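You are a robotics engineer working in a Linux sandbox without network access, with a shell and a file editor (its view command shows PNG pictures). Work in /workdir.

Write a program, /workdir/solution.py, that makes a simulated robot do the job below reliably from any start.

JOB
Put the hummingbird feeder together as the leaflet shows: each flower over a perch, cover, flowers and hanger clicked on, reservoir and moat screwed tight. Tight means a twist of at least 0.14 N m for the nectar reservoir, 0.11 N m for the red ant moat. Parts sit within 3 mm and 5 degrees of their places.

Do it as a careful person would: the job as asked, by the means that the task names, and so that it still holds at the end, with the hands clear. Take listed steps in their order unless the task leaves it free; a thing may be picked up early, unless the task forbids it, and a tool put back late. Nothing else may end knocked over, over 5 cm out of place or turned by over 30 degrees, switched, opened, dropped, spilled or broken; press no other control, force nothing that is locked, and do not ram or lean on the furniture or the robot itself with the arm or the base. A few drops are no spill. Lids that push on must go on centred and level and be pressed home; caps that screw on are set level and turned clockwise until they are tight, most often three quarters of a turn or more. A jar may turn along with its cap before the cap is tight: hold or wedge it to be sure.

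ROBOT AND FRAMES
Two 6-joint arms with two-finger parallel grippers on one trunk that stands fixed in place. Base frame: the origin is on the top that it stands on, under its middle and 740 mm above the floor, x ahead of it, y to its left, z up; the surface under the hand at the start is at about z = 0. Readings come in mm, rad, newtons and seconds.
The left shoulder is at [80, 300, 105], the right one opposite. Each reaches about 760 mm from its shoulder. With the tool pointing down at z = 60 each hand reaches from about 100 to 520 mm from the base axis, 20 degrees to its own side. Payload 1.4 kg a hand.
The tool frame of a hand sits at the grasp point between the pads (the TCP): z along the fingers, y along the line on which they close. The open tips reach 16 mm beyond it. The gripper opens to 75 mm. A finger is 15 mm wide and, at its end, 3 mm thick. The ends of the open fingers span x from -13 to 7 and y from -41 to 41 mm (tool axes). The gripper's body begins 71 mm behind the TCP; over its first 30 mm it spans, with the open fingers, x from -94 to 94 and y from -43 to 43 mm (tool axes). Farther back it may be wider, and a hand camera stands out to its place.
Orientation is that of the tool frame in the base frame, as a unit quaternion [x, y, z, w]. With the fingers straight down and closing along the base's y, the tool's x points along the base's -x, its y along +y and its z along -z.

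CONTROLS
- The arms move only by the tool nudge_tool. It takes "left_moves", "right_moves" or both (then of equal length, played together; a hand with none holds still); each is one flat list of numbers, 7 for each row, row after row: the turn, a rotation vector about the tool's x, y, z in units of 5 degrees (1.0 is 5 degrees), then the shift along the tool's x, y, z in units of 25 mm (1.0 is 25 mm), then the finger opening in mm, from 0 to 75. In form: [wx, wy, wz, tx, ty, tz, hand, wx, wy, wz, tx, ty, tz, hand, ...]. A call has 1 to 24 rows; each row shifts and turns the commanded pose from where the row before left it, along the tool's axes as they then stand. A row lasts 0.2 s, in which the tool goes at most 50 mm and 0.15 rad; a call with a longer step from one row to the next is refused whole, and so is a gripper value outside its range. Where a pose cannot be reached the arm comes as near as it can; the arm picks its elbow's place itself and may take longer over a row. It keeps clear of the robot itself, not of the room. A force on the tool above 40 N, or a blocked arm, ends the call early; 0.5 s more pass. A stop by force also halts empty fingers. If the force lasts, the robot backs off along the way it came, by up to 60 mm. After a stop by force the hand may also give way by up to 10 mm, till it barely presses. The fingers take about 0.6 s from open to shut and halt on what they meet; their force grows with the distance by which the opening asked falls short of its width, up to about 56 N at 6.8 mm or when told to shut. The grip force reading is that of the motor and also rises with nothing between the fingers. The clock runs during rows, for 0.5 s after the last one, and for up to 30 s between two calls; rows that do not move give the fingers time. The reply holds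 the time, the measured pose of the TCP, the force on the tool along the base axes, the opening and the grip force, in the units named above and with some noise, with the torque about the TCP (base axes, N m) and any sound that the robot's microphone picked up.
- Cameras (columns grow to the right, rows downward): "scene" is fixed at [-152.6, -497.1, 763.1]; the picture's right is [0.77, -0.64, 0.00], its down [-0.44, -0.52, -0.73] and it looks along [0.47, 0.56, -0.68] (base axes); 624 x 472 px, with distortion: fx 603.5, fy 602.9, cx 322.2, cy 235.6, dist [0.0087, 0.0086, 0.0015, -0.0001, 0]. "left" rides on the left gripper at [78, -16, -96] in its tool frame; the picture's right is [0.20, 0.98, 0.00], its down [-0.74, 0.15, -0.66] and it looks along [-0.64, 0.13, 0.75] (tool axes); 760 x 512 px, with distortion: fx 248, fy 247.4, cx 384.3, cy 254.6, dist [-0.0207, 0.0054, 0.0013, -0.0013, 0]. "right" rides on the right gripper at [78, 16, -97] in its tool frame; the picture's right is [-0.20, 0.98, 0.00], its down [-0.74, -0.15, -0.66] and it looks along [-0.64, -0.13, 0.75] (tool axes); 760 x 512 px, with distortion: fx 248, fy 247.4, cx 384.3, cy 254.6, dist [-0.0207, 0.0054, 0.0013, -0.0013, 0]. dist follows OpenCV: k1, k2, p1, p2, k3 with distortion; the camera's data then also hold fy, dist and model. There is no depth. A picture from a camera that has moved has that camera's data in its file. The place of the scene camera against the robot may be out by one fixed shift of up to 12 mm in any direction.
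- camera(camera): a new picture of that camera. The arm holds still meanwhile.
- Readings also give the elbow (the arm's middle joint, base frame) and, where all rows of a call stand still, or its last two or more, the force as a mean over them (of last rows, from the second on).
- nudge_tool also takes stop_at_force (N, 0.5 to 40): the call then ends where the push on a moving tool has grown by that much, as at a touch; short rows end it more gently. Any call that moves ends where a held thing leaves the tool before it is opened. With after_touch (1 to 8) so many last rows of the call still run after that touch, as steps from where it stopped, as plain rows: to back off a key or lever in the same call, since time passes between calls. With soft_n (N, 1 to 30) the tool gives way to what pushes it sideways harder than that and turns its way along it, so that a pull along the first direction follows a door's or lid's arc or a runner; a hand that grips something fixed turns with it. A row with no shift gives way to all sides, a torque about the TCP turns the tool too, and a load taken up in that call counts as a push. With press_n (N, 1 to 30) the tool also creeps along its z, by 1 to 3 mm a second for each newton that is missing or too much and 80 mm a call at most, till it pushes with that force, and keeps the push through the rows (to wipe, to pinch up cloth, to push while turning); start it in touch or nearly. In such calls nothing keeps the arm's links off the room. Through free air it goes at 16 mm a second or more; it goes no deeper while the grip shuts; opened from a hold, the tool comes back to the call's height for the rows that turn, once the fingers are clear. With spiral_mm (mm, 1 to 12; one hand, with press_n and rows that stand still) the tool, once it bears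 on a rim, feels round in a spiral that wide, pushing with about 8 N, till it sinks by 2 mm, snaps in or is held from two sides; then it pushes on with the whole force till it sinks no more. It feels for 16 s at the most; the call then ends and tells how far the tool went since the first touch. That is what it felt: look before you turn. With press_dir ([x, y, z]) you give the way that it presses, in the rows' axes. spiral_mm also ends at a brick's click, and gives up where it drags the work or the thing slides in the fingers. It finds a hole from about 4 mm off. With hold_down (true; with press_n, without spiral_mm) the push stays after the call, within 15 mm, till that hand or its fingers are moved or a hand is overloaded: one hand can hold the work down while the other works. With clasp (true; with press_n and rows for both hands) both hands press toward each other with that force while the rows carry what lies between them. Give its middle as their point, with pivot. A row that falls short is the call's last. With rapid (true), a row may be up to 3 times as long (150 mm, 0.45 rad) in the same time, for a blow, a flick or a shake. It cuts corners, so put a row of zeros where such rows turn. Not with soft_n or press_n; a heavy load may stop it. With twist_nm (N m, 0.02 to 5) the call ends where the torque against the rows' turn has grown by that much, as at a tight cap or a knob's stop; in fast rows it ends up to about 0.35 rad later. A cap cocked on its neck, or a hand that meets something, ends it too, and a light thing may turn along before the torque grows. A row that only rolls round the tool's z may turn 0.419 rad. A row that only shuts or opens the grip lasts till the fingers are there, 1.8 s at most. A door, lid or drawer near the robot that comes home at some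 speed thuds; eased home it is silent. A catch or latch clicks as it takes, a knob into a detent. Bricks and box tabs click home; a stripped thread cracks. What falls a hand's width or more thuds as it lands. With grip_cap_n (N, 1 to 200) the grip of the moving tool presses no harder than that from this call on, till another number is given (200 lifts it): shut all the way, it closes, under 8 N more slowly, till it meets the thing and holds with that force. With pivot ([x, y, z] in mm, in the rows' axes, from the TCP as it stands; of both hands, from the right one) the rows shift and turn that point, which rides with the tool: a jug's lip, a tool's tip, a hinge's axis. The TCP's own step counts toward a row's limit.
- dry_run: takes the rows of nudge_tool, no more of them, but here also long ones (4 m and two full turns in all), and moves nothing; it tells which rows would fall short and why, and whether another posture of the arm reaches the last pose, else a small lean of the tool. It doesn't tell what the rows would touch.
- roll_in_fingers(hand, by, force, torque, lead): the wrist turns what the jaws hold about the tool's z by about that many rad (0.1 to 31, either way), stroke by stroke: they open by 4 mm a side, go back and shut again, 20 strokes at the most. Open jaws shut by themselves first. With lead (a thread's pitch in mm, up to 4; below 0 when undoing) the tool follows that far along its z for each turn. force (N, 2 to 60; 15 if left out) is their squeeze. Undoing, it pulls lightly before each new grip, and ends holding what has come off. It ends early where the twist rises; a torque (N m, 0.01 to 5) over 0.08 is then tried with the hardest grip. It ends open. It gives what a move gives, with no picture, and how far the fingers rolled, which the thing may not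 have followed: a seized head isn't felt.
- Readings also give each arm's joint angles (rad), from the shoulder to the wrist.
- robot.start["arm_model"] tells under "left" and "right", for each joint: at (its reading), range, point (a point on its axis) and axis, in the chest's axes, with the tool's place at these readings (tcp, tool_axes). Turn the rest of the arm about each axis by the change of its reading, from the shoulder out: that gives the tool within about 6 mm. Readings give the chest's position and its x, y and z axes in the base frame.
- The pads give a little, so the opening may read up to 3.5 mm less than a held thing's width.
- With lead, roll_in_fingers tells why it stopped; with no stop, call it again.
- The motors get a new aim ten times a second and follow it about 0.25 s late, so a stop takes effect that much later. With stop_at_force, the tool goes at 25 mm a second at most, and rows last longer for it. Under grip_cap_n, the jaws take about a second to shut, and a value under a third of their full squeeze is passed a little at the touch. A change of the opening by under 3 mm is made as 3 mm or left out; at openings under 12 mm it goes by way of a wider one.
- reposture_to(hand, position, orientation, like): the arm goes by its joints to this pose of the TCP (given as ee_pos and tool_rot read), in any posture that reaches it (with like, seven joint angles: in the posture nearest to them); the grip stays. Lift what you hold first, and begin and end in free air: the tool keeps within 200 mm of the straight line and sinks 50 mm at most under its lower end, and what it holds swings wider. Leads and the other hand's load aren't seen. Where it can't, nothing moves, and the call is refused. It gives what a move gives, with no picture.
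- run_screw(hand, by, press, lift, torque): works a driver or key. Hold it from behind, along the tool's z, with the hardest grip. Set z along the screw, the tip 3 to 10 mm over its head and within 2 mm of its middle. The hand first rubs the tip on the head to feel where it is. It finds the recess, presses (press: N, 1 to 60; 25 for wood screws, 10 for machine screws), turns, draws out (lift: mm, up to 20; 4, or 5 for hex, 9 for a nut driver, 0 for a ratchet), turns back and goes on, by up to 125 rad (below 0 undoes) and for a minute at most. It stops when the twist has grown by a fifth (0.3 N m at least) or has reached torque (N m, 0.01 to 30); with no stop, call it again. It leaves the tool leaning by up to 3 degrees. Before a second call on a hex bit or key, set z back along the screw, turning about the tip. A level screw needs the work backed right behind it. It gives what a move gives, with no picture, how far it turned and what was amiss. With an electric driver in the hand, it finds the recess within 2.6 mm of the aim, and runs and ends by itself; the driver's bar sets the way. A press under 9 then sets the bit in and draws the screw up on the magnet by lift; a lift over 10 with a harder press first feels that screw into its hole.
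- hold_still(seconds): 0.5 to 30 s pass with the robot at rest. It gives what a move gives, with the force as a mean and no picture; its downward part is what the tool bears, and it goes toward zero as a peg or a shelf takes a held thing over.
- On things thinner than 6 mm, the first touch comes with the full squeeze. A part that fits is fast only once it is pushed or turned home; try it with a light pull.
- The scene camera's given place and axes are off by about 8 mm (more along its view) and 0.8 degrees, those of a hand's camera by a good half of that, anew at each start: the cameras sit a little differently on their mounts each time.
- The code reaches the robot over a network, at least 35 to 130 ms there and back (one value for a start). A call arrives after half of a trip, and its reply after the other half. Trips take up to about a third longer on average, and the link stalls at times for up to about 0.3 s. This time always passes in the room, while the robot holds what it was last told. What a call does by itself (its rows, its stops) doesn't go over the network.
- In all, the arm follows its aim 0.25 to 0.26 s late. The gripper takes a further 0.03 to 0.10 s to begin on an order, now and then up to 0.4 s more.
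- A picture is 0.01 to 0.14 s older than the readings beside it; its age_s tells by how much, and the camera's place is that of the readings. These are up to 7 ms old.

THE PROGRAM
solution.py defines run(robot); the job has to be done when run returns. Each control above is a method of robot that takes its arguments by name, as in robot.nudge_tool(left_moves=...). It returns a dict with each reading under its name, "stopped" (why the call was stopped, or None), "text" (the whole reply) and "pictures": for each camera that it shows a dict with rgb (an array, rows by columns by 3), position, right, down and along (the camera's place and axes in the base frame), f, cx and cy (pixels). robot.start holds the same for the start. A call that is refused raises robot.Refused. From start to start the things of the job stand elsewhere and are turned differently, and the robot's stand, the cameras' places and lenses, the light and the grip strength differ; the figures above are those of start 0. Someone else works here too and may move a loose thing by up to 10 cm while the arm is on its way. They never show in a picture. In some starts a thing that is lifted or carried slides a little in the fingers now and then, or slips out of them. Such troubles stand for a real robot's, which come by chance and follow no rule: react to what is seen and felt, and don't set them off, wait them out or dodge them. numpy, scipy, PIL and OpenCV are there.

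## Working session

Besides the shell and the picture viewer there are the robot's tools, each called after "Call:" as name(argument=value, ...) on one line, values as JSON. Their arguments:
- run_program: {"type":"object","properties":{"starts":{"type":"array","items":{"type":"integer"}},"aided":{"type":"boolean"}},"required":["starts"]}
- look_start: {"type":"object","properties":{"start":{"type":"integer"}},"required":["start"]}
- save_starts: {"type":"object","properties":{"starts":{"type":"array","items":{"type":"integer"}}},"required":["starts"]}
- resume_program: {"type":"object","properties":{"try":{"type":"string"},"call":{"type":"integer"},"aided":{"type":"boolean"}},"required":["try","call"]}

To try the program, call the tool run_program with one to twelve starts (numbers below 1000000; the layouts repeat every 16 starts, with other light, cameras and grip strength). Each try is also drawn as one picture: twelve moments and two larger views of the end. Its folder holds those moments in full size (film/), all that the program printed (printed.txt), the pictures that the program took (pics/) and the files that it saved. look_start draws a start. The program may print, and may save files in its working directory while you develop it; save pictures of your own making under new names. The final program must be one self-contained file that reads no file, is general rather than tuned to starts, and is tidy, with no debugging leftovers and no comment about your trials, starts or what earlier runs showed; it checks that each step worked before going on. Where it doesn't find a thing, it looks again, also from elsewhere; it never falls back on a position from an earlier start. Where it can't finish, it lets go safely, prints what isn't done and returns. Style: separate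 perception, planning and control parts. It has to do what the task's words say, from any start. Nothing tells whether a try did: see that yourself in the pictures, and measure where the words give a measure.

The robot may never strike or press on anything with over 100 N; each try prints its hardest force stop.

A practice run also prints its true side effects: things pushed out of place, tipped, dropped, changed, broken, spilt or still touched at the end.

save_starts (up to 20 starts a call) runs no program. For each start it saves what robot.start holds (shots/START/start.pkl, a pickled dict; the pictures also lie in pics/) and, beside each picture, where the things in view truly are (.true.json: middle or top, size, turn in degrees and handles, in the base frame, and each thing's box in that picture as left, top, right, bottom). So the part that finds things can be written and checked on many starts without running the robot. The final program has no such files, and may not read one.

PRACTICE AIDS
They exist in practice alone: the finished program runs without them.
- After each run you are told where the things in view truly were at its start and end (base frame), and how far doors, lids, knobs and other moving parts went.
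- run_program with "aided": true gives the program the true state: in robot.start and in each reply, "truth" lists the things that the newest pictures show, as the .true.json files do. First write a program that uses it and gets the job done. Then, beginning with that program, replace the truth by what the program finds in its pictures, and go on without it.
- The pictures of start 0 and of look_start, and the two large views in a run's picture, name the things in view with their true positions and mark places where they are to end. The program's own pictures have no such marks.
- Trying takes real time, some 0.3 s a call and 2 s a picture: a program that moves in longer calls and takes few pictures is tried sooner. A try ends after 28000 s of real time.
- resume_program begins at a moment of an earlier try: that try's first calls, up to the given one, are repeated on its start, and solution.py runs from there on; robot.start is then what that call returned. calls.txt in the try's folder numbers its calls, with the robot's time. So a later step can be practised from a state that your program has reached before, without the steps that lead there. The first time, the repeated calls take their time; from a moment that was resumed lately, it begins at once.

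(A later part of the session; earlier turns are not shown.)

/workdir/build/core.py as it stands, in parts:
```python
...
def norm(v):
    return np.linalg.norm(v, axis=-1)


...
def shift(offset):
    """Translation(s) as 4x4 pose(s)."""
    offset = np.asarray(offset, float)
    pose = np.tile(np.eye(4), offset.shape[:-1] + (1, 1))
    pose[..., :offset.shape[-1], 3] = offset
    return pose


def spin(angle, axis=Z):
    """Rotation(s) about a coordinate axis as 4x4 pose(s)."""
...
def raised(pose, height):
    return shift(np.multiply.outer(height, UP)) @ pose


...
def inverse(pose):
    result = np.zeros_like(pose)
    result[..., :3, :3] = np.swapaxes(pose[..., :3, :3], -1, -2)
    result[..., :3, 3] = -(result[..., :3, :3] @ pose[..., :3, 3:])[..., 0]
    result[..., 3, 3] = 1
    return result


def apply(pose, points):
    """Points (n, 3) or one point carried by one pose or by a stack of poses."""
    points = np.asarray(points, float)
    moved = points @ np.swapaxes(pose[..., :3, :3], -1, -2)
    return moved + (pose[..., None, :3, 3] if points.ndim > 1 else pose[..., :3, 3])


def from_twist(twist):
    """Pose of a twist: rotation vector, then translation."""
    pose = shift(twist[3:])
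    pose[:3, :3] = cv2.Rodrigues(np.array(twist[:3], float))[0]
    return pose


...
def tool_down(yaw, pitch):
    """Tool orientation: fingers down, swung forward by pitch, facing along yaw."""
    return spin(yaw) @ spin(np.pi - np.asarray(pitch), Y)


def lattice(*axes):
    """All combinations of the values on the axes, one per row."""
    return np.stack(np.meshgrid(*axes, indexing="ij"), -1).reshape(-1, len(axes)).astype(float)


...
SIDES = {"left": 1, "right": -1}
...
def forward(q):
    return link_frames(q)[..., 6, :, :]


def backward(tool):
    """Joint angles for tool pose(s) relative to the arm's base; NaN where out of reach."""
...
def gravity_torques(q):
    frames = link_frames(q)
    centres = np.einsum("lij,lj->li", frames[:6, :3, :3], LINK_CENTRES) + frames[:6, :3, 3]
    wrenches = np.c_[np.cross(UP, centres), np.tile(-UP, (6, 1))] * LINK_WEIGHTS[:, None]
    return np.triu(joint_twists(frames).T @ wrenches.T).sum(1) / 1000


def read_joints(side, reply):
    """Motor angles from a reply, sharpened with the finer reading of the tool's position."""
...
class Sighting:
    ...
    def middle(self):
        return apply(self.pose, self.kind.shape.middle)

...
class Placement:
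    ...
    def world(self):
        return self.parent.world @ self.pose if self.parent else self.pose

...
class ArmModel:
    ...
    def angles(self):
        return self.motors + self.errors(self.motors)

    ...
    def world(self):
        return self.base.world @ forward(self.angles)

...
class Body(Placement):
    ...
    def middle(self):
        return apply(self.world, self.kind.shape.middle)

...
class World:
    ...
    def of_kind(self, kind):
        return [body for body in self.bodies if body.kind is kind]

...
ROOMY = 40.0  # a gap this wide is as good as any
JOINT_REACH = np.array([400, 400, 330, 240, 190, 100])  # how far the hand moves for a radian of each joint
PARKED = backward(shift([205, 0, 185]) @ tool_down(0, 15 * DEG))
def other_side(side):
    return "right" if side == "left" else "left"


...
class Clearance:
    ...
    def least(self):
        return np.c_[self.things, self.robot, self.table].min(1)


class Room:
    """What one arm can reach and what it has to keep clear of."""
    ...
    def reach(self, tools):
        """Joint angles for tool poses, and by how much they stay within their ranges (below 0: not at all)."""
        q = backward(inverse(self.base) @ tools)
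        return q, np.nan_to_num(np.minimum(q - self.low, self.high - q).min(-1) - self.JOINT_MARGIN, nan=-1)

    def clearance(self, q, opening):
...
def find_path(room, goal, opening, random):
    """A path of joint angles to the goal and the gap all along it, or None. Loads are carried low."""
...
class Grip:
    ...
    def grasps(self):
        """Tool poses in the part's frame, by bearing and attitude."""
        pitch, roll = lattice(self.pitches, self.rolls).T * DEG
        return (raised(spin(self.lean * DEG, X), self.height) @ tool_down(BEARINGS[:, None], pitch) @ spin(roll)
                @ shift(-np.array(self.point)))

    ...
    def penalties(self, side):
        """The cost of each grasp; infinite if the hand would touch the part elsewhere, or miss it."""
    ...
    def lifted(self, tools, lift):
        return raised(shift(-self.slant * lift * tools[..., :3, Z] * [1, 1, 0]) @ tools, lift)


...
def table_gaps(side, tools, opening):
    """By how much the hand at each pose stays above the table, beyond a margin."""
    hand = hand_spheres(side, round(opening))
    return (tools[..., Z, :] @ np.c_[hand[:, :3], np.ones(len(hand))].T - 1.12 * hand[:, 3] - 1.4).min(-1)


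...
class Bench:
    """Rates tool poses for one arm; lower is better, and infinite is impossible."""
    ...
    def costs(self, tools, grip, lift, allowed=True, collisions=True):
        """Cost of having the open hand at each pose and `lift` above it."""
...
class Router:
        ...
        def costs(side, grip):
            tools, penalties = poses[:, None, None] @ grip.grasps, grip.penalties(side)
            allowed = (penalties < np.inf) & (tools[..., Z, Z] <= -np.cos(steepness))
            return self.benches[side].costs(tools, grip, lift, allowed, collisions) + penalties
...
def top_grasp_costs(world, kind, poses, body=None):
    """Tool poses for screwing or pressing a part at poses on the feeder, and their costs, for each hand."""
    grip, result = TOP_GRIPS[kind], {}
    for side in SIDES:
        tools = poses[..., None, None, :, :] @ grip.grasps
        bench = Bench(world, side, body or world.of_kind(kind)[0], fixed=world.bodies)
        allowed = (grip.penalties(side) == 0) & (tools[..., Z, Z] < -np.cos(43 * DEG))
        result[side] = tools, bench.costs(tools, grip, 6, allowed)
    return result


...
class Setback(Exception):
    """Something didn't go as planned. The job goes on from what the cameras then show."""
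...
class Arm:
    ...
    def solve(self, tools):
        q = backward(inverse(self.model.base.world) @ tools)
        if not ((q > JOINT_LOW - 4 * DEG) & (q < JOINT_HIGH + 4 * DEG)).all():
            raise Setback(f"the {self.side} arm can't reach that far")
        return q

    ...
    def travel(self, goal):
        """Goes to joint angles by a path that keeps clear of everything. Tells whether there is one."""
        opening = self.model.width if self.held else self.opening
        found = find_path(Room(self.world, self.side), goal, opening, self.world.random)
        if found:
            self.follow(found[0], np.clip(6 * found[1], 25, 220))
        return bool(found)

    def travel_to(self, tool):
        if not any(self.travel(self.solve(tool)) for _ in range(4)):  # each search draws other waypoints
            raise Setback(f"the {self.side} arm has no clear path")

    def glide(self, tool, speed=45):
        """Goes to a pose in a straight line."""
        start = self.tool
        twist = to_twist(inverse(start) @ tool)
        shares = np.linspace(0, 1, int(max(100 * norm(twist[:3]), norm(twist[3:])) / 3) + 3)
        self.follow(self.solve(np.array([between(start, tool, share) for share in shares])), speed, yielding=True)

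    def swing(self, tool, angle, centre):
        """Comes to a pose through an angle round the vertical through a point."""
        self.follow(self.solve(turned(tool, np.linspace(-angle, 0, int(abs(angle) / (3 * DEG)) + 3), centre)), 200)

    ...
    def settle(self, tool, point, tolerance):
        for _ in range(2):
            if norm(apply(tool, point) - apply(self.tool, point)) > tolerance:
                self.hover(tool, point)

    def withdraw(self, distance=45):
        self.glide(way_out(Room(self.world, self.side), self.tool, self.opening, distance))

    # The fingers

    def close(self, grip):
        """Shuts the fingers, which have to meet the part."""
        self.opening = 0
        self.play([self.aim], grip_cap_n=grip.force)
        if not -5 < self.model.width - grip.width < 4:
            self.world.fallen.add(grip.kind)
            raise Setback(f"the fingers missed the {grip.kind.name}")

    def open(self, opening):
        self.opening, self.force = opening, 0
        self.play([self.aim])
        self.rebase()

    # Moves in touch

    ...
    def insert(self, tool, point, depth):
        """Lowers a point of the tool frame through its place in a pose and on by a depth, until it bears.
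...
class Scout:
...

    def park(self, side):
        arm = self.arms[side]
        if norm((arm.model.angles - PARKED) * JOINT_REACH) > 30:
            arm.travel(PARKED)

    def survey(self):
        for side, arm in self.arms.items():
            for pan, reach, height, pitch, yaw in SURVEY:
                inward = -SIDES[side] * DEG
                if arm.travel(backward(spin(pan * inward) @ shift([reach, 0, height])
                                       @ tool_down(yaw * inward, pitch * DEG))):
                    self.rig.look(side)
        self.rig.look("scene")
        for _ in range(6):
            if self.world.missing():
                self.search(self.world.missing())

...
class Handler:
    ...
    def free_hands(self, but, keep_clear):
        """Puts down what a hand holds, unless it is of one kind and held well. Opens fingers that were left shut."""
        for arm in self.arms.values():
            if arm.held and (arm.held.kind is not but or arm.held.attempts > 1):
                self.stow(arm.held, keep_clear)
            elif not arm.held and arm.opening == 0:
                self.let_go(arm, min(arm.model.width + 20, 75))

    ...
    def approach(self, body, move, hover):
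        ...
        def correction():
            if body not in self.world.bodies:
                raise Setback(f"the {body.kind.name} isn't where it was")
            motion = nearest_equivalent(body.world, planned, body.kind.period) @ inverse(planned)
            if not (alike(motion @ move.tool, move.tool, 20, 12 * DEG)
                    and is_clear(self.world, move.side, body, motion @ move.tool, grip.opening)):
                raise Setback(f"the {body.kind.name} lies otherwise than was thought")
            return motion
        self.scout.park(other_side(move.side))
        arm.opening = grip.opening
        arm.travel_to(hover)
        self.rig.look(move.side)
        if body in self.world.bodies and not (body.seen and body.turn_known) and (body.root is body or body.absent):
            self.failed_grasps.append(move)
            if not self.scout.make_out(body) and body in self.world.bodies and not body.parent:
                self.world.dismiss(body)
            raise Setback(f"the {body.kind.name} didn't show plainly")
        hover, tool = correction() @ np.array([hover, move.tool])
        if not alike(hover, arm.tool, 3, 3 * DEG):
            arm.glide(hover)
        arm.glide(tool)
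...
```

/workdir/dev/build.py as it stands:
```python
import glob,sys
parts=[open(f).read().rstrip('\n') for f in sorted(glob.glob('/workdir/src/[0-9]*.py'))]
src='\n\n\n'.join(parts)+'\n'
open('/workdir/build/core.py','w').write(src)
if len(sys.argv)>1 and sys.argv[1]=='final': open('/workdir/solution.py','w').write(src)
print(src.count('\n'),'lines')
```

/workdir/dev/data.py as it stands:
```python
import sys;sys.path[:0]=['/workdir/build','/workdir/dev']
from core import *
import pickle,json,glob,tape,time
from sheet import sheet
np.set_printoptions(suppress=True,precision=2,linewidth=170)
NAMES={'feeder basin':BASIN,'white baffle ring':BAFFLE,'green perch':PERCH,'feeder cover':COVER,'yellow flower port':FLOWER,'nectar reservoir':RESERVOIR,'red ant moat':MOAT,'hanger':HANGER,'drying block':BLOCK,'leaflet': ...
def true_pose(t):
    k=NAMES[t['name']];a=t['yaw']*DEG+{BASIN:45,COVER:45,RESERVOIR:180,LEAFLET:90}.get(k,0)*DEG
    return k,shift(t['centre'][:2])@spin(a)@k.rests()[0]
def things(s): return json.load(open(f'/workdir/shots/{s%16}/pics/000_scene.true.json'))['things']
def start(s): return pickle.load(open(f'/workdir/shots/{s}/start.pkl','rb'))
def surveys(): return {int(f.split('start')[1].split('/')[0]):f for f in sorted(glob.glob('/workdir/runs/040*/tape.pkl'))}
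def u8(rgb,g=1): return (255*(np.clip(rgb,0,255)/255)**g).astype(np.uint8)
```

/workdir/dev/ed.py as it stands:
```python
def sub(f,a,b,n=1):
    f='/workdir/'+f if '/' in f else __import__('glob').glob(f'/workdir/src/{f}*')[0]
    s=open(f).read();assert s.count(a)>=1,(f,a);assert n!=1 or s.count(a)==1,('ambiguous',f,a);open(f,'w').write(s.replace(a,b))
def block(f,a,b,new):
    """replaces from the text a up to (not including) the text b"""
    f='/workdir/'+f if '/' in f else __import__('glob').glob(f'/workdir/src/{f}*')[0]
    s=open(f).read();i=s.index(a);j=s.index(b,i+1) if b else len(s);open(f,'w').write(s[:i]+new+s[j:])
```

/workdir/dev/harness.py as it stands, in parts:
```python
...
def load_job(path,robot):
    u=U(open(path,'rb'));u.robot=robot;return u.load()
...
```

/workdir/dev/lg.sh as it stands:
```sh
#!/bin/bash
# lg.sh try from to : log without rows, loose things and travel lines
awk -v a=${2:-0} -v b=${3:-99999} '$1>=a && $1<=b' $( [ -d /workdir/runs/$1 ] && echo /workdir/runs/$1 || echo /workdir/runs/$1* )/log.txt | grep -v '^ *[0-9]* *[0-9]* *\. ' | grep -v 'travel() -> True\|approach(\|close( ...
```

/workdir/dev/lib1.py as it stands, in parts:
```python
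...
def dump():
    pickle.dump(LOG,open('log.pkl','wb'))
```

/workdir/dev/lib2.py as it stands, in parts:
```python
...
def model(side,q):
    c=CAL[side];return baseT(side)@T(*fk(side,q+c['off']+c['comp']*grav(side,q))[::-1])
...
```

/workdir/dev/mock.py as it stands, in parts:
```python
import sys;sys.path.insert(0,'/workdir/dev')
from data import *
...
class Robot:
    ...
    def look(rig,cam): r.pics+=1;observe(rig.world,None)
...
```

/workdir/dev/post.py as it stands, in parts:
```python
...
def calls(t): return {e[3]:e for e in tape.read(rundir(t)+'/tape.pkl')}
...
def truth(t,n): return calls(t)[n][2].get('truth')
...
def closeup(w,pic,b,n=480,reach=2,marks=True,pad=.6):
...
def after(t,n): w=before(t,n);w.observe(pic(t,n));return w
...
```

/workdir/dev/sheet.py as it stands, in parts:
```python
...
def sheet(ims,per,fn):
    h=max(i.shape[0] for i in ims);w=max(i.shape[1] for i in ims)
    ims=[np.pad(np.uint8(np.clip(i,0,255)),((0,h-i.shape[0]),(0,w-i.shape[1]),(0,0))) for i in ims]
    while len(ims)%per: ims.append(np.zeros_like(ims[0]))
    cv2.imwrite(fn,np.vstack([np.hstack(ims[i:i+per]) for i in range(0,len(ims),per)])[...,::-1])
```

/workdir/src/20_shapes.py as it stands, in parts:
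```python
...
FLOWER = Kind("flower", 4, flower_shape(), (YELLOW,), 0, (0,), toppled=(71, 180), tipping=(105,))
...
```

```bash
cd /workdir && cat dev/ed.py && dev/pp <<'E'
import time
job=load_job(glob.glob('/workdir/runs/072_start93/ck/378_*')[0],None);w=job.world
room=Room(w,'left');q0=room.arm.angles
for op in (75,46):
    t=time.time();r=[find_path(room,PARKED,op,w.random) for _ in range(6)];print(op,[None if x is None else (len(x[0]),round(x[1].min(),1)) for x in r],time.time()-t)
t=time.time();room.clearance(q0+w.random.normal(0,.1,(300,6)),46);print(time.time()-t)
# how often is a hand hemmed in at a checkpoint
for f in sorted(glob.glob('/workdir/runs/072_*/ck/*')):
    job=load_job(f,None);w=job.world
    for s in SIDES:
        if job.arms[s].held: continue
        room=Room(w,s);g=[room.clearance(room.arm.angles[None],o).least[0] for o in (room.arm.width,32,75)]
        if min(g)<10: print(f[14:],s,np.round(g,1),round(room.arm.width))
E
```

```text
def sub(f,a,b,n=1):
    f='/workdir/'+f if '/' in f else __import__('glob').glob(f'/workdir/src/{f}*')[0]
    s=open(f).read();assert s.count(a)>=1,(f,a);assert n!=1 or s.count(a)==1,('ambiguous',f,a);open(f,'w').write(s.replace(a,b))
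def block(f,a,b,new):
    """replaces from the text a up to (not including) the text b"""
    f='/workdir/'+f if '/' in f else __import__('glob').glob(f'/workdir/src/{f}*')[0]
    s=open(f).read();i=s.index(a);j=s.index(b,i+1) if b else len(s);open(f,'w').write(s[:i]+new+s[j:])
75 [(114, np.float64(6.8)), (114, np.float64(7.5)), (125, np.float64(7.9)), (138, np.float64(5.1)), (122, np.float64(12.7)), (123, np.float64(6.1))] 14.327692747116089
46 [(126, np.float64(4.8)), (114, np.float64(4.8)), (121, np.float64(4.8)), (136, np.float64(4.8)), (122, np.float64(4.8)), (134, np.float64(3.5))] 14.488079309463501
0.08807635307312012
072_start101/ck/391_796.5.pkl left [18.4  4.3 18.4] 75
072_start103/ck/422_929.2.pkl right [18.1  4.6 18.1] 75
072_start90/ck/268_582.7.pkl left [25.9 25.9  7.4] 32
072_start90/ck/401_829.4.pkl left [17.   2.8 17. ] 75
072_start91/ck/351_722.1.pkl right [-2.2 -1.9  3.2] 9
072_start92/ck/256_612.9.pkl right [24.  24.9  6. ] 34
072_start92/ck/387_867.6.pkl right [15.7  1.8 15.7] 75
072_start92/ck/636_1468.8.pkl right [ 6.   5.1 22.4] 34
072_start93/ck/377_812.8.pkl left [15.1  0.3 15.1] 75
072_start93/ck/378_821.2.pkl left [15.4  0.8 15.4] 75
072_start94/ck/489_1121.8.pkl right [17.1  2.8 17.1] 75
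072_start95/ck/291_662.0.pkl left [15.  15.  -6.3] 32
072_start95/ck/432_955.8.pkl left [20.2  7.9 20.6] 74
072_start97/ck/446_993.8.pkl right [16.   2.7 16.3] 74
072_start97/ck/693_1567.4.pkl left [10.4 10.  25.1] 34
072_start99/ck/398_847.4.pkl right [17.3  3.3 17.3] 75
```

```bash
cd /workdir && python3 - <<'E'
import sys;sys.path.insert(0,'/workdir/dev')
from ed import *
block('70','    def travel_to(self, tool):','    def glide(','''    def travel_to(self, tool):
        goal = self.solve(tool)
        for attempt in range(4):  # each search draws other waypoints
            if self.travel(goal):
                return
            if attempt == 1:
                self.park()
        raise Setback(f"the {self.side} arm has no clear path")

    def park(self):
        if norm((self.model.angles - PARKED) * JOINT_REACH) > 30:
            self.travel(PARKED)

''')
sub('70','''    # The fingers

''','''    # The fingers

    def prepare(self, opening):
        """Chooses the opening for the next move. Goes away first if the fingers have no room for it here."""
        if Room(self.world, self.side).clearance(self.model.angles[None], opening).things.min(initial=ROOMY) < 8:
            self.park()
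        self.opening = opening

''')
block('80','    def park(self, side):','    def survey(self):','')
sub('80','''        self.scout.park(other_side(move.side))
        arm.opening = grip.opening
        arm.travel_to(hover)
        self.rig.look(move.side)
''','''        self.arms[other_side(move.side)].park()
        arm.prepare(grip.opening)
        self.failed_grasps.append(move)
        arm.travel_to(hover)
        self.failed_grasps.pop()
        self.rig.look(move.side)
''')
sub('80','self.scout.park(other_side(move.side))','self.arms[other_side(move.side)].park()',0)
sub('80','''                for side in SIDES:
                    self.scout.park(side)
''','''                for arm in self.arms.values():
                    arm.park()
''')
E
grep -n "park" src/*.py dev/exp*.py dev/mock.py | head -30; python3 dev/build.py; bash dev/lg.sh 072_start91 325 356
```

```text
src/60_room.py:46:    def __init__(self, world, side, without=(), other_parked=False):
src/60_room.py:57:        spheres = other.spheres(PARKED if other_parked else None, fingers=True)
src/65_grasps.py:144:        self.room = Room(world, side, without=[body, *world.carried_by(body)], other_parked=True)
src/65_grasps.py:175:    room = Room(world, side, without=[body, *world.carried_by(body)], other_parked=True)
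src/70_control.py:166:                self.park()
src/70_control.py:169:    def park(self):
src/70_control.py:218:            self.park()
src/80_task.py:122:        self.arms[other_side(move.side)].park()
src/80_task.py:181:        self.arms[other_side(move.side)].park()
src/80_task.py:297:                    arm.park()
src/80_task.py:403:        self.arms[other_side(move.side)].park()
src/80_task.py:499:        hover = way_out(Room(self.world, move.side, other_parked=True), move.tool, move.grip.opening, 40)
dev/exp_drop.py:12:            move=H.bring(b,Goals(poses));arm=job.arms[move.side];job.scout.park(other_side(move.side))
dev/exp_spiral.py:4:job.scout.park(other_side(move.side));arm.travel_to(raised(move.tool,move.lift))
dev/exp_topple.py:13:        move=H.bring(b,Goals(poses,lift=20));arm=job.arms[move.side];job.scout.park(other_side(move.side));arm.travel_to(move.hover)
3147 lines
327 LOOK right floH[1.1 0.6 0.1] 
329 LOOK right floH[1.3 -0.1 -0.3] 
335 insert(7.50) -> 0.11 
335 press(flower flower@[269 44 44])
342 LOOK right floF~[0.6 0.2 0.2] 
342 == CK a flower
342 examine(flower flower@[271 44 41]) -> True 
342 == CK a flower
342 pick() -> [right tilt56 at[742 -213 29] c7.7 b[] gNone] 
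345 LOOK right 
348 LOOK right 
351 SETBACK the fingers missed the flower
351 PRINT Trying again: the fingers missed the flower.
351 == CK a flower
354 LOOK right 
354 pick() -> 
354 PRINT Trying again: no way to move the flower.
354 == CK a flower
354 pick() -> 
354 PRINT Trying again: no way to move the flower.
354 == CK a flower
354 pick() -> 
354 PRINT Trying again: no way to move the flower.
354 == CK a flower
354 pick() -> 
354 PRINT Trying again: no way to move the flower.
354 == CK a flower
354 pick() -> 
354 PRINT Trying again: no way to move the flower.
354 == CK a flower
354 pick() -> 
354 PRINT Trying again: no way to move the flower.
354 == CK a flower
354 pick() -> 
354 PRINT Trying again: no way to move the flower.
```

```bash
cd /workdir && sed -i 's/job.scout.park(other_side(move.side))/job.arms[other_side(move.side)].park()/' dev/exp_*.py && dev/pp <<'E'
t='072_start91'
ims=[]
for n in (345,348,354):
    w=after(t,n);p=pic(t,n);b=max(w.of_kind(FLOWER),key=lambda b:b.middle[0])
    print(n,b.middle,[ (x['name'],x['centre']) for x in truth(t,n) if x['centre'][0]>600])
    ims.append(closeup(w,p,b,480,marks=False,pad=1.6))
    ims.append(cv2.resize(u8(p.rgb)[::-1,::-1],(712,480))[:,116:596].copy())
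sheet([ims[i] for i in (0,2,4,1,3,5)],3,'/tmp/a.png')
for n in range(342,355):
    e=calls(t)[n]
    if e[0]=='nudge_tool': print(n,e[2]['right_ee_pos'],e[2]['right_grip_width'],e[2]['right_wrist_force'],np.array(e[2]['right_joint angles'])/DEG,len(e[1].get('right_moves',[]))//7)
E
```

```text
345 [ 752.4 -214.9   10.9] [('yellow flower port', [760.0, -203.0, 11.0]), ('red ant moat', [731.0, -283.0, 20.0]), ('drying block', [608.0, -170.0, 13.0]), ('leaflet', [631.0, 87.0, 133.0])]
348 [ 752.4 -215.2   10.9] [('yellow flower port', [760.0, -203.0, 11.0]), ('red ant moat', [731.0, -283.0, 20.0]), ('drying block', [608.0, -170.0, 13.0]), ('leaflet', [631.0, 87.0, 133.0])]
354 [ 761.3 -221.9   12. ] [('yellow flower port', [767.0, -210.0, 12.0]), ('red ant moat', [731.0, -283.0, 20.0]), ('drying block', [608.0, -170.0, 13.0]), ('leaflet', [631.0, 87.0, 133.0])]
343 [479.2, -5.7, 93.2] 42.3 [-3.9, -1.8, -0.2] [26.3 35.4  0.  72.1 42.  70.6 33.7] 17
344 [727.6, -206.8, 85.2] 42.3 [-1.5, 0.4, 0.3] [  7.4  52.4   0.   58.8   7.8  78.9 -36.2] 17
346 [724.6, -213.6, 73.7] 42.3 [4.6, 0.6, -0.4] [  6.9  52.4   0.   60.5   7.2  78.9 -36.7] 4
347 [744.8, -205.8, 54.9] 42.3 [-6.3, -1.7, 0.3] [  7.4  59.    0.   53.8   5.8  79.4 -36.6] 7
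349 [741.0, -204.6, 43.0] 42.3 [1.9, -1.4, 2.2] [  7.6  58.8   0.   56.3   4.   79.4 -36.2] 4
350 [743.4, -202.9, 49.5] 42.3 [-5.9, -1.5, 0.0] [  7.7  58.8   0.   55.6   3.9  79.6 -36.2] 3
351 [746.8, -204.5, 53.3] 9.0 [-3.6, -0.7, 0.7] [  7.6  58.8   0.   55.6   2.7  79.9 -36.3] 3
352 [746.6, -203.6, 52.9] 29.1 [-4.5, -0.1, 0.0] [  7.7  58.8   0.   55.5   2.8  79.9 -36.3] 3
353 [747.4, -205.9, 99.4] 29.1 [-0.5, -0.9, -0.7] [  7.5  57.2   0.   48.1  11.7  79.9 -36.2] 8
```

View /tmp/a.png

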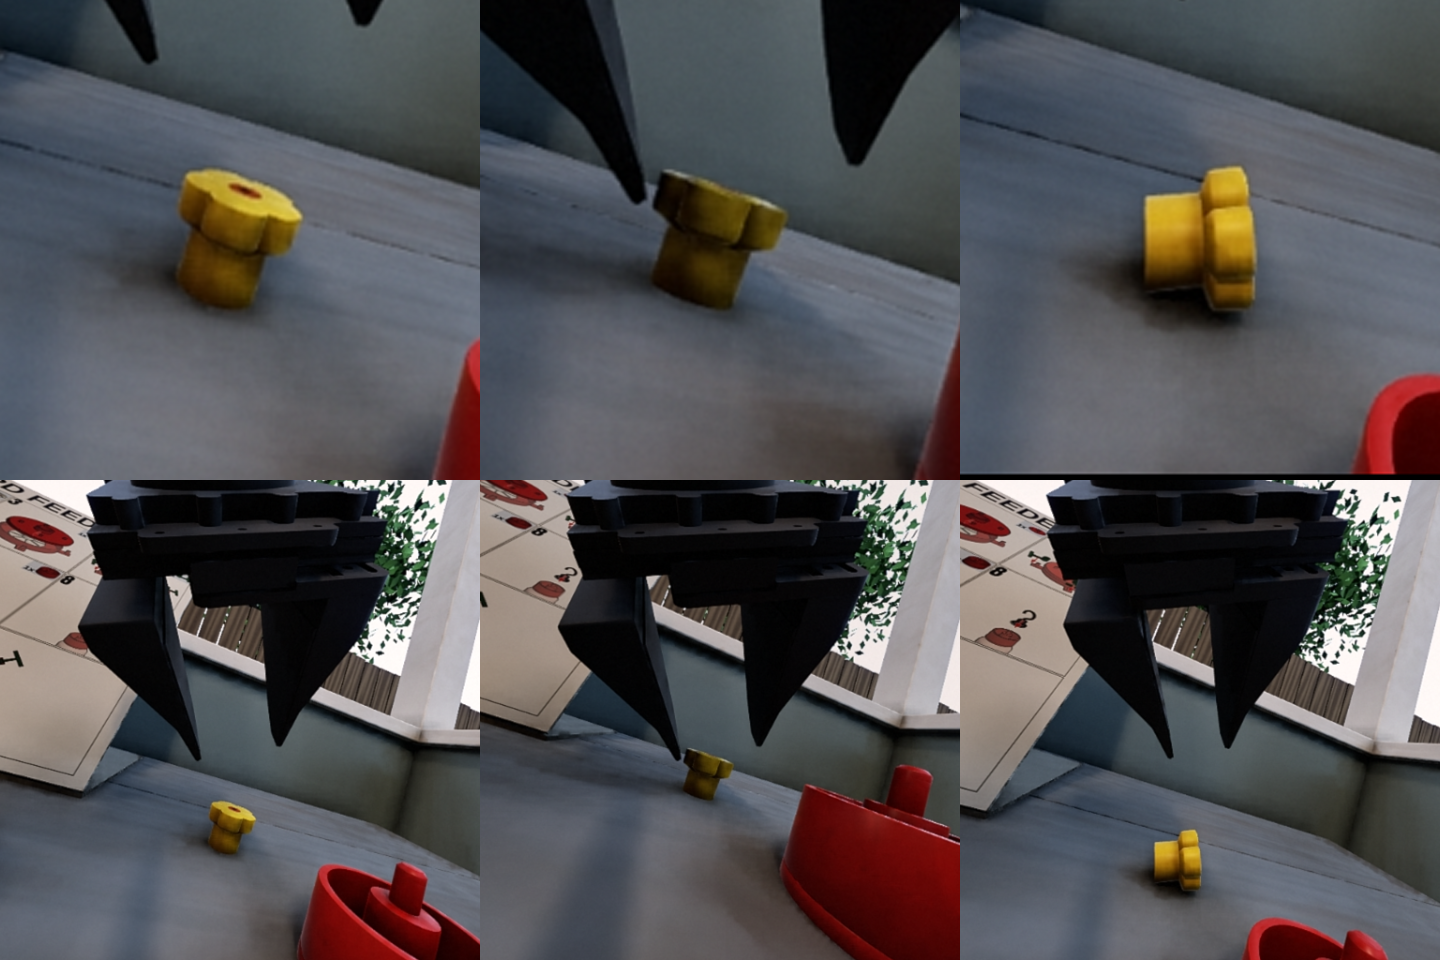

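```bash
cd /workdir && dev/pp <<'E'
job=load_job(sorted(glob.glob('/workdir/runs/072_start91/ck/342_*'))[-1],None);w=job.world
b=max(w.of_kind(FLOWER),key=lambda b:b.middle[0]);print(b.middle,w.arms['right'].base.world[:3,3])
bench=Bench(w,'right',b)
print([(t.kind.name,t.middle.round()) for t in bench.room.things if t.middle[0]>500])
grips=[g for g in GRIPS[FLOWER]+FAR_GRIPS if g.kind is FLOWER]
for g in grips:
    tools=b.world@g.grasps;pen=g.penalties('right')
    c0=bench.costs(tools,g,32,pen<np.inf,False);c=bench.costs(tools,g,32,pen<np.inf)
    print(g.height,g.point,g.cost,'n',np.isfinite(c0).sum(),np.isfinite(c).sum())
    pr=lattice(g.pitches,g.rolls)
    for i in np.argsort(c.ravel())[:6]:
        be,a=np.unravel_index(i,c.shape)
        if np.isfinite(c0[be,a]):
            q,sp=bench.room.reach(np.stack([tools[be,a],g.lifted(tools[be,a],32)]));cl=bench.room.clearance(q,g.opening)
            print('   ',be,pr[a],'c0 %.1f c %.1f'%(c0[be,a],c[be,a]),q[0]/DEG,'tab',table_gaps('right',tools[be,a],g.opening).round(1),[(t.kind.name,round(x,1)) for t,x in zip(bench.room.things,cl.things.min(0)) if x<14],cl.overhang)
E
sed -n 1,111p src/20_shapes.py | grep -n -i -A8 "flower" | head -60
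```

```text
[ 751.9 -212.6   10.9] [  73.7 -297.    -3.2]
[('leaflet', array([629.,  80., 133.])), ('moat', array([ 723., -292.,   19.])), ('reservoir', array([ 533., -337.,   29.])), ('drying block', array([ 602., -178.,   13.]))]
18 (0, 0, 8) 0 n 0 0
18 (0, 0, 11) 1 n 0 0
18 (3, 0, 12) 1 n 1 0
    0 [53.  0.] c0 1.5 c inf [ 7.8 66.2 39.5 22.3  3.1  2.9] tab 3.9 [('drying block', np.float64(-15.9))] [0. 0.]
18.5 (4.5, 0, 14) 2 n 29 15
    1 [ 56. -34.] c0 1.1 c 1.1 [  7.3  59.6  55.1  10.6  -9.6 -40. ] tab 3.0 [] [0. 0.]
    23 [56. 34.] c0 1.1 c 1.1 [ 8.6 60.2 53.6 12.8 16.2 45.9] tab 4.3 [] [0. 0.]
    23 [59. 34.] c0 1.1 c 1.1 [ 8.9 58.1 59.9  5.6 17.  45.2] tab 4.0 [('drying block', np.float64(12.8))] [0. 0.]
    0 [ 56. -34.] c0 1.2 c 1.2 [ 10.7  61.5  51.4  12.1   5.6 -29.6] tab 3.0 [('drying block', np.float64(11.7))] [0. 0.]
    2 [ 56. -34.] c0 1.2 c 1.2 [  3.8  62.   49.7  16.8 -24.5 -51.4] tab 3.0 [] [0. 0.]
    1 [ 53. -34.] c0 1.3 c 1.3 [  7.4  62.5  47.4  18.5  -9.2 -40.4] tab 4.7 [] [0. 0.]
19.5 (5.5, 0, 17.5) 3 n 48 24
    1 [ 56. -18.] c0 0.8 c 0.8 [  6.1  60.3  51.7  13.4 -10.6 -24.7] tab 2.3 [] [0. 0.]
    1 [ 56. -34.] c0 1.0 c 1.0 [  7.3  58.6  56.1  10.6  -9.6 -40. ] tab 6.6 [] [0. 0.]
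    23 [56. 34.] c0 1.1 c 1.1 [ 8.6 59.2 54.7 12.7 16.3 45.9] tab 8.0 [] [0. 0.]
    23 [59. 34.] c0 1.1 c 1.1 [ 8.9 57.1 61.   5.5 17.1 45.2] tab 7.5 [('drying block', np.float64(12.3))] [0. 0.]
    0 [ 56. -34.] c0 1.1 c 1.1 [ 10.8  60.5  52.5  12.1   5.7 -29.6] tab 6.6 [('drying block', np.float64(12.4))] [0. 0.]
    2 [ 56. -34.] c0 1.2 c 1.2 [  3.7  61.   50.8  16.8 -24.6 -51.5] tab 6.6 [] [0. 0.]
18 (0, 0, 10) 1 n 0 0
5 (0, 0, 12) 1 n 0 0
68:def flower_shape():
69-    return Shape([lathe([(8.9, 0), (8.9, 14.3), (13.45, 14.3), (13.65, 21.8), (3.8, 21.8), (3.8, 21.9)], 24)], grain=1)
70-
71-
72-def reservoir_shape():
73-    return Shape([lathe([(13.85, 0), (13.85, 17), (18, 17.5), (18.2, 21.5), (28.85, 45.9), (28.85, 121.2),
74-                         (24.5, 127.7), (18.8, 132.9), (18.8, 134.5), (3.5, 134.7), (3.5, 147.9)], 32)])
75-
76-
--
101:FLOWER = Kind("flower", 4, flower_shape(), (YELLOW,), 0, (0,), toppled=(71, 180), tipping=(105,))
102-RESERVOIR = Kind("reservoir", 1, reservoir_shape(), (RED, PINK, RED), 0, (90,), bands=(18.5, 132.5))
103-MOAT = Kind("moat", 1, moat_shape(), (RED,), 0, (0,))
104-HANGER = Kind("hanger", 1, hanger_shape(), (BLACK,), 2 * np.pi, (101, -101))
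105-BLOCK = Kind("drying block", 1, Shape([box((-40, 40), (-40, 40), (0, 6.9)),
106-                                       lathe([(30, 6.9), (30, 26), (14.8, 26), (14.8, 6.9)], 32)]),
107-             (TAN,), QUARTER, (0,))
108-LEAFLET = Kind("leaflet", 1, leaflet_shape(), (CREAM,), 2 * np.pi, (0,))
109-
110:PARTS = (BASIN, BAFFLE, COVER, PERCH, FLOWER, RESERVOIR, MOAT, HANGER)
111-SMALL_THINGS = PARTS + (BLOCK,)
```

```bash
cd /workdir && dev/pp <<'E'
np.set_printoptions(precision=2)
t='072_start91'
job=load_job(sorted(glob.glob('/workdir/runs/072_start91/ck/342_*'))[-1],None)
C=calls(t)
aim=forward(job.arms['right'].aim)
for n in range(343,354):
    e=C[n]
    if e[0]!='nudge_tool': continue
    rows=np.reshape(e[1]['right_moves'],(-1,7))
    for r in rows: aim=aim@from_twist(r[:6]*ROW_UNITS)
    m=read_joints('right',e[2])
    print(n,{k:v for k,v in e[1].items() if k!='right_moves'},'aim',backward(aim)/DEG,'aim-m',(backward(aim)-m)/DEG,(aim-forward(m))[:3,3],e[2]['clock'])
print(C[351][2]['text'][:1500])
E
```

```text
343 {} aim [ 26.31  35.82  71.85  41.52 -18.55  33.11] aim-m [ 0.02  0.41 -0.23 -0.48  0.86 -0.58] [ 3.76 -0.82 -2.64] 709.0
344 {} aim [  7.32  52.75  58.65   7.8  -10.6  -36.84] aim-m [-0.07  0.34 -0.13  0.02  0.51 -0.63] [ 0.82 -2.6  -2.8 ] 713.0
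346 {} aim [  6.85  52.2   60.35   6.59 -10.49 -37.63] aim-m [-0.03 -0.23 -0.15 -0.62  0.61 -0.9 ] [ 2.89 -2.38  6.11] 715.1
347 {} aim [  7.43  59.46  53.35   5.61 -10.06 -36.32] aim-m [ 0.    0.49 -0.44 -0.17  0.53  0.29] [ 1.53 -1.18 -1.85] 717.1
349 {} aim [  7.66  58.95  55.93   3.57 -10.07 -36.32] aim-m [ 0.09  0.14 -0.39 -0.43  0.51 -0.1 ] [ 2.4  -0.21  2.86] 718.8
350 {} aim [  7.72  59.25  55.05   3.58 -10.07 -36.32] aim-m [ 0.01  0.47 -0.53 -0.32  0.35 -0.11] [ 2.31 -0.67 -0.21] 720.0
351 {'grip_cap_n': 40} aim [  7.72  59.25  55.05   3.58 -10.07 -36.32] aim-m [ 0.09  0.44 -0.54  0.88  0.01  0.01] [-0.98  0.9  -4.08] 722.1
352 {} aim [  7.72  59.25  55.05   3.58 -10.07 -36.32] aim-m [ 0.01  0.42 -0.49  0.77  0.01  0.01] [-0.7   0.05 -3.75] 723.5
353 {} aim [  7.57  57.31  47.93  12.36 -10.04 -36.3 ] aim-m [ 0.06  0.12 -0.21  0.67  0.03 -0.09] [-1.18  0.48 -2.06] 725.6
clock: 722.1
left_ee_pos: [266.5, 304.7, 188.8]
left_tool_rot: [0.004, 0.989, 0.01, 0.148]
left_wrist_force: [0.3, 0.4, -0.4]
left_mean force: [-0.04, -0.02, 0.09]
left_wrist_torque: [0.01, 0.01, -0.03]
left_grip_width: 42.2
left_grasp_force: 0.0
left_joint angles: [-0.005, -0.318, 0.0, 1.824, 1.337, 1.588, -0.016]
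left_elbow: [-2.0, 300.0, 356.0]
right_ee_pos: [746.8, -204.5, 53.3]
right_tool_rot: [-0.36, 0.771, -0.056, 0.522]
right_wrist_force: [-3.6, -0.7, 0.7]
right_mean force: [-2.68, -0.33, 0.46]
right_wrist_torque: [-0.01, 0.0, -0.03]
right_grip_width: 9.0
right_grasp_force: 36.0
right_joint angles: [0.133, 1.026, 0.0, 0.97, 0.047, 1.395, -0.634]
right_elbow: [303.9, -267.1, 241.9]
right joints allow a turn about the tool's z of: [2.618, -1.396]
chest position: [0.1, 0.0, 104.9]
chest axes: [[1.0, 0.0, 0.0], [0.0, 1.0, 0.0], [0.0, 0.0, 1.0]]
```

```bash
cd /workdir && ls runs | wc -l; du -sh runs; df -h /workdir | tail -1; dev/pp <<'E'
np.set_printoptions(precision=2)
D=[]
for t in sorted(os.listdir('/workdir/runs')):
    if not t.startswith('072'): continue
    C=calls(t);prev={}
    for n in sorted(C):
        e=C[n]
        if e[0]!='nudge_tool': continue
        side='left' if 'left_moves' in e[1] else 'right'
        rows=np.reshape(e[1][side+'_moves'],(-1,7));m=read_joints(side,e[2])
        plain=set(e[1])<={side+'_moves'} and not e[2]['stopped']
        p=prev.get(side)
        rec=dict(m=m,plain=plain,F=np.array(e[2][side+'_wrist_force']),w=e[2][side+'_grip_width'],z=e[2][side+'_ee_pos'][2],dir=np.zeros(6),op=rows[-1,6])
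        if p is not None:
            aim=forward(p['m']);A=[p['m']]
            for r in rows: aim=aim@from_twist(r[:6]*ROW_UNITS);A.append(backward(aim))
            A=np.array(A)
            if np.isfinite(A).all():
                # the direction of the last sizeable motion of each joint
                d=np.zeros(6)
                for j in range(6):
                    x=A[-1,j]-A[:,j];k=np.flatnonzero(abs(x)>1.5*DEG)
                    if len(k) and (np.sign(x[k[-1]])*x[k[-1]:]>-0.02*DEG).all(): d[j]=np.sign(x[k[-1]])
                rec['dir']=d;rec['last']=A[-3]-A[-4] if len(A)>3 else np.zeros(6)
                if plain and p['plain'] and rec['op']>0 and p['op']>0:
                    D.append(dict(t=t,n=n,d0=p['dir'],d1=d,delta=(A[-1]-A[0])-(m-p['m']),g0=gravity_torques(p['m']),g1=gravity_torques(m),q0=p['m'],q1=m,last=rec['last']))
        prev[side]=rec
pickle.dump(D,open('/tmp/fr.pkl','wb'));print(len(D))
for j in range(6):
    R=[r for r in D if r['d0'][j] and r['d1'][j] and norm(r['q1']-r['q0'])<1.2]
    y=np.array([r['delta'][j] for r in R])/DEG
    A=np.array([[r['d1'][j]-r['d0'][j],r['d1'][j]*abs(r['g1'][j])-r['d0'][j]*abs(r['g0'][j]),r['g1'][j]-r['g0'][j]] for r in R])
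    for cols in ([0],[0,1],[0,1,2]):
        x=np.linalg.lstsq(A[:,cols],y,rcond=None)[0];res=y-A[:,cols]@x
        print(j,len(R),x.round(3).tolist(),'rms %.3f med %.3f'%(res.std(),np.median(abs(res))),'g',np.percentile([abs(r['g1'][j]) for r in R],[5,50,95]))
E
```

```text
148
22G	runs
/dev/vda        252G   25G   58G  30% /
804
0 282 [0.028] rms 0.700 med 0.177 g [0. 0. 0.]
0 282 [0.028, 0.0] rms 0.700 med 0.177 g [0. 0. 0.]
0 282 [0.028, 0.0, 0.0] rms 0.700 med 0.177 g [0. 0. 0.]
1 267 [0.17] rms 0.352 med 0.229 g [2.45 5.33 9.52]
1 267 [-0.046, 0.044] rms 0.341 med 0.210 g [2.45 5.33 9.52]
1 267 [-0.043, 0.043, -0.001] rms 0.341 med 0.210 g [2.45 5.33 9.52]
2 277 [0.072] rms 1.607 med 0.287 g [4.25 4.95 5.53]
2 277 [-0.791, 0.17] rms 1.605 med 0.289 g [4.25 4.95 5.53]
2 277 [-0.64, 0.141, 0.1] rms 1.604 med 0.287 g [4.25 4.95 5.53]
3 129 [0.358] rms 0.655 med 0.206 g [0.01 0.28 0.74]
3 129 [0.269, 0.268] rms 0.647 med 0.226 g [0.01 0.28 0.74]
3 129 [0.273, 0.238, -0.221] rms 0.642 med 0.226 g [0.01 0.28 0.74]
4 145 [0.349] rms 0.682 med 0.183 g [0.   0.05 0.28]
4 145 [0.289, 0.945] rms 0.675 med 0.168 g [0.   0.05 0.28]
4 145 [0.283, 0.805, -0.411] rms 0.674 med 0.172 g [0.   0.05 0.28]
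5 129 [0.382] rms 3.207 med 0.197 g [0. 0. 0.]
5 129 [0.382, 0.0] rms 3.207 med 0.197 g [0. 0. 0.]
5 129 [0.382, 0.0, 0.0] rms 3.207 med 0.197 g [0. 0. 0.]
```

```bash
cd /workdir && cat > /tmp/fr.py <<'E'
np.set_printoptions(precision=2)
D=[]
for t in sorted(os.listdir('/workdir/runs')):
    if not(os.path.exists(f'/workdir/runs/{t}/tape.pkl') and int(t[:3])>=40): continue
    try: C=calls(t)
    except Exception: continue
    prev={}
    for n in sorted(C):
        e=C[n]
        if e[0]!='nudge_tool': continue
        side='left' if 'left_moves' in e[1] else 'right'
        rows=np.reshape(e[1][side+'_moves'],(-1,7));m=read_joints(side,e[2])
        plain=set(e[1])<={side+'_moves'} and not e[2]['stopped']
        p=prev.get(side)
        rec=dict(m=m,plain=plain,dir=np.zeros(6),op=rows[-1,6])
        if p is not None:
            aim=forward(p['m']);T=[aim]
            for r in rows: aim=aim@from_twist(r[:6]*ROW_UNITS);T.append(aim)
            A=backward(np.array(T))
            if np.isfinite(A).all():
                d=np.zeros(6)
                for j in range(6):
                    x=A[-1,j]-A[:,j];k=np.flatnonzero(abs(x)>0.9*DEG)
                    if len(k) and (np.sign(x[k[-1]])*x[k[-1]:]>-0.02*DEG).all(): d[j]=np.sign(x[k[-1]])
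                rec['dir']=d
                if plain and p['plain'] and rec['op']>0 and p['op']>0 and norm(m-p['m'])<0.45:
                    D.append(dict(t=t,n=n,d0=p['dir'],d1=d,delta=(A[-1]-A[0])-(m-p['m']),g0=gravity_torques(p['m']),g1=gravity_torques(m),q0=p['m'],q1=m))
        prev[side]=rec
pickle.dump(D,open('/tmp/fr.pkl','wb'));print(len(D))
for j in range(6):
    R=[r for r in D if r['d0'][j] and r['d1'][j]]
    for r in R: r['y']=r['delta'][j]*r['d1'][j]/DEG
    for lo,hi in ((0,3),(3,6),(6,8),(8,10),(10,20)):
        S=[r for r in R if lo<=abs(r['g1'][j])<hi]
        if S: print(j,lo,hi,'same',[len(x:=[r['y'] for r in S if r['d0'][j]==r['d1'][j]]),np.percentile(x or [0],[25,50,75])],'reverse/2',[len(x:=[r['y']/2 for r in S if r['d0'][j]!=r['d1'][j]]),np.percentile(x or [0],[25,50,75])])
E
time dev/pp < /tmp/fr.py
```

```text
1061
0 0 3 same [27, array([-0.13, -0.02,  0.08])] reverse/2 [31, array([-0.02,  0.01,  0.06])]
1 3 6 same [12, array([-0.14, -0.05, -0.01])] reverse/2 [23, array([0.06, 0.19, 0.24])]
1 6 8 same [14, array([-0.1 ,  0.11,  0.17])] reverse/2 [12, array([0.17, 0.24, 0.28])]
1 8 10 same [32, array([-0.1 ,  0.02,  0.23])] reverse/2 [20, array([0.22, 0.27, 0.35])]
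1 10 20 same [12, array([-0.19,  0.03,  0.19])] reverse/2 [6, array([0.32, 0.36, 0.51])]
2 3 6 same [112, array([-0.34, -0.12,  0.16])] reverse/2 [136, array([-0.07,  0.05,  0.2 ])]
2 6 8 same [0, array([0., 0., 0.])] reverse/2 [1, array([0.12, 0.12, 0.12])]
3 0 3 same [130, array([-0.21,  0.  ,  0.23])] reverse/2 [101, array([0.15, 0.31, 0.43])]
4 0 3 same [20, array([-0.17, -0.04,  0.25])] reverse/2 [55, array([0.21, 0.32, 0.41])]
5 0 3 same [19, array([-0.08,  0.1 ,  0.27])] reverse/2 [58, array([0.11, 0.34, 0.45])]
real	0m30.401s
user	0m24.616s
sys	0m2.746s
```

```bash
cd /workdir && cat > /tmp/far.py <<'E'
job=load_job(sorted(glob.glob('/workdir/runs/072_start91/ck/342_*'))[-1],None);w=job.world
b=max(w.of_kind(FLOWER),key=lambda b:b.middle[0])
bench=Bench(w,'right',b)
pad=np.array([(7,-12),(7,15),(-3.3,16),(-12.8,6.5),(-26.9,-13.7)])
def inside(p):
    e=np.roll(pad,-1,0)-pad;n=np.c_[-e[:,1],e[:,0]]/norm(e)[:,None]
    return ((p[:,None]-pad)*n).sum(-1).min(1)
a=np.linspace(0,2*np.pi,72,endpoint=False)
head=np.array([(13.5*np.cos(t),13.5*np.sin(t),z) for t in a for z in np.linspace(14.3,21.8,8)])
def quality(G):
    # how far the hand may be too high, and too short, with both pads still meeting the head well
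    def ok(G):
        p=apply(inverse(G),head);r=[]
        for s in (1,-1):
            on=inside(p[:,[0,2]])>0
            if not on.any(): return False
            if (s*p[on,1]).max()<(s*p[:,1]).max()-0.8: return False
        return True
    f=G[:3,2]*[1,1,0];f/=norm(f)
    return [next((d-.5 for d in np.arange(0,9,.5) if not ok(shift(d*v)@G)),9) for v in (UP,-f)]
R=[]
for roll in (0,-10,-18,-26,-34,10,18,26,34):
  for pitch in (44,47,50,53,56,59):
    for h in (18,):
      for px,pz in ((4.5,14),(3,12),(1.5,11),(0,10),(3,10),(3,8),(0,8)):
        G=raised(np.eye(4),h)@tool_down(np.arange(-35,36,5)*DEG,pitch*DEG)@spin(roll*DEG)@shift(-np.array([px,0,pz]))
        T=shift(b.world[:3,3])@G;g=replace(FAR_GRIPS[4],opening=39)
        c=bench.costs(T,g,32)
        if np.isfinite(c).any() and c.min()<7:
            i=c.argmin();q=bench.room.reach(T[i])[0]
            R.append((quality(G[i]),roll,pitch,(px,pz),i*5-35,round(c[i],1),round(q[2]/DEG),round(float(table_gaps('right',T[i],39)),1)))
for r in sorted(R,key=lambda r:-min(r[0]))[:30]: print(r)
for g in FAR_GRIPS[3:6]:
    pr=lattice(g.pitches,g.rolls)
    print(g.point,[(tuple(pr[k]),quality(g.grasps[0,k])) for k in range(len(pr)) if pr[k][0]==56 and pr[k][1]<=0])
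E
dev/pp < /tmp/far.py | sed 's/np.float64//g; s/np.int64//g'
```

```text
([9, 9], 0, 53, (3, 12), (15), (2.8), 38, 3.8)
([9, 9], -10, 53, (1.5, 11), (20), (1.6), 39, 0.8)
([9, 9], -10, 53, (3, 8), (15), (2.0), 38, 0.1)
([9, 9], 18, 56, (0, 10), (-20), (1.8), 41, 0.4)
([9, 9], 26, 53, (0, 8), (-15), (1.9), 38, 0.1)
([(7.5), 9], -10, 53, (3, 10), (15), (1.8), 39, 1.3)
([(7.5), 9], -18, 53, (3, 8), (15), (1.6), 40, 0.5)
([(7.5), 9], -26, 53, (0, 10), (15), (1.3), 45, 1.2)
([(7.5), 9], 18, 56, (3, 8), (-20), (2.0), 38, 1.6)
([(7.5), 9], 26, 53, (0, 10), (-15), (1.8), 40, 1.3)
([(7.5), 9], 26, 56, (0, 10), (-15), (1.2), 48, 1.0)
([(7.0), 9], -18, 53, (1.5, 11), (15), (1.4), 42, 1.2)
([(7.0), 9], 18, 56, (1.5, 11), (-20), (1.8), 40, 2.1)
([(6.5), 9], -10, 53, (3, 12), (20), (1.7), 38, 2.5)
([(6.5), 9], -26, 53, (3, 8), (15), (1.5), 42, 2.1)
([(6.5), 9], 26, 53, (3, 8), (-10), (2.5), 40, 2.2)
([(6.0), 9], 0, 53, (4.5, 14), (15), (2.4), 38, 6.2)
([(6.0), 9], -18, 53, (3, 10), (15), (1.5), 41, 1.7)
([(6.0), 9], 18, 56, (3, 10), (-20), (1.8), 39, 2.8)
([(6.0), 9], 26, 56, (3, 8), (-15), (1.3), 47, 2.1)
([(6.0), 9], 26, 59, (3, 8), (-20), (1.1), 50, 0.2)
([(5.5), 9], -26, 53, (1.5, 11), (15), (1.3), 45, 2.8)
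([(5.5), 9], 26, 53, (1.5, 11), (-15), (1.8), 40, 2.9)
([(5.5), 9], 26, 56, (1.5, 11), (-15), (1.2), 49, 2.7)
([(5.5), 9], 26, 59, (1.5, 11), (-20), (1.1), 52, 0.5)
([(5.0), (8.0)], -18, 53, (3, 12), (15), (1.4), 42, 2.9)
([(5.0), 9], -26, 53, (3, 10), (15), (1.4), 43, 3.3)
([(5.0), 9], -34, 53, (3, 8), (20), (1.4), 45, 0.3)
([(5.0), (8.0)], 18, 56, (3, 12), (-20), (1.7), 40, 3.9)
([(5.0), 9], 26, 53, (3, 10), (-15), (1.9), 38, 3.4)
(3, 0, 12) [(((56.0), (0.0)), [9, 9])]
(4.5, 0, 14) [(((56.0), (-34.0)), [(-0.5), (-0.5)]), (((56.0), (-18.0)), [(1.5), (4.5)]), (((56.0), (0.0)), [(5.5), (7.5)])]
(5.5, 0, 17.5) [(((56.0), (-34.0)), [(-0.5), (-0.5)]), (((56.0), (-18.0)), [(-0.5), (-0.5)]), (((56.0), (0.0)), [(1.5), (2.0)])]
```

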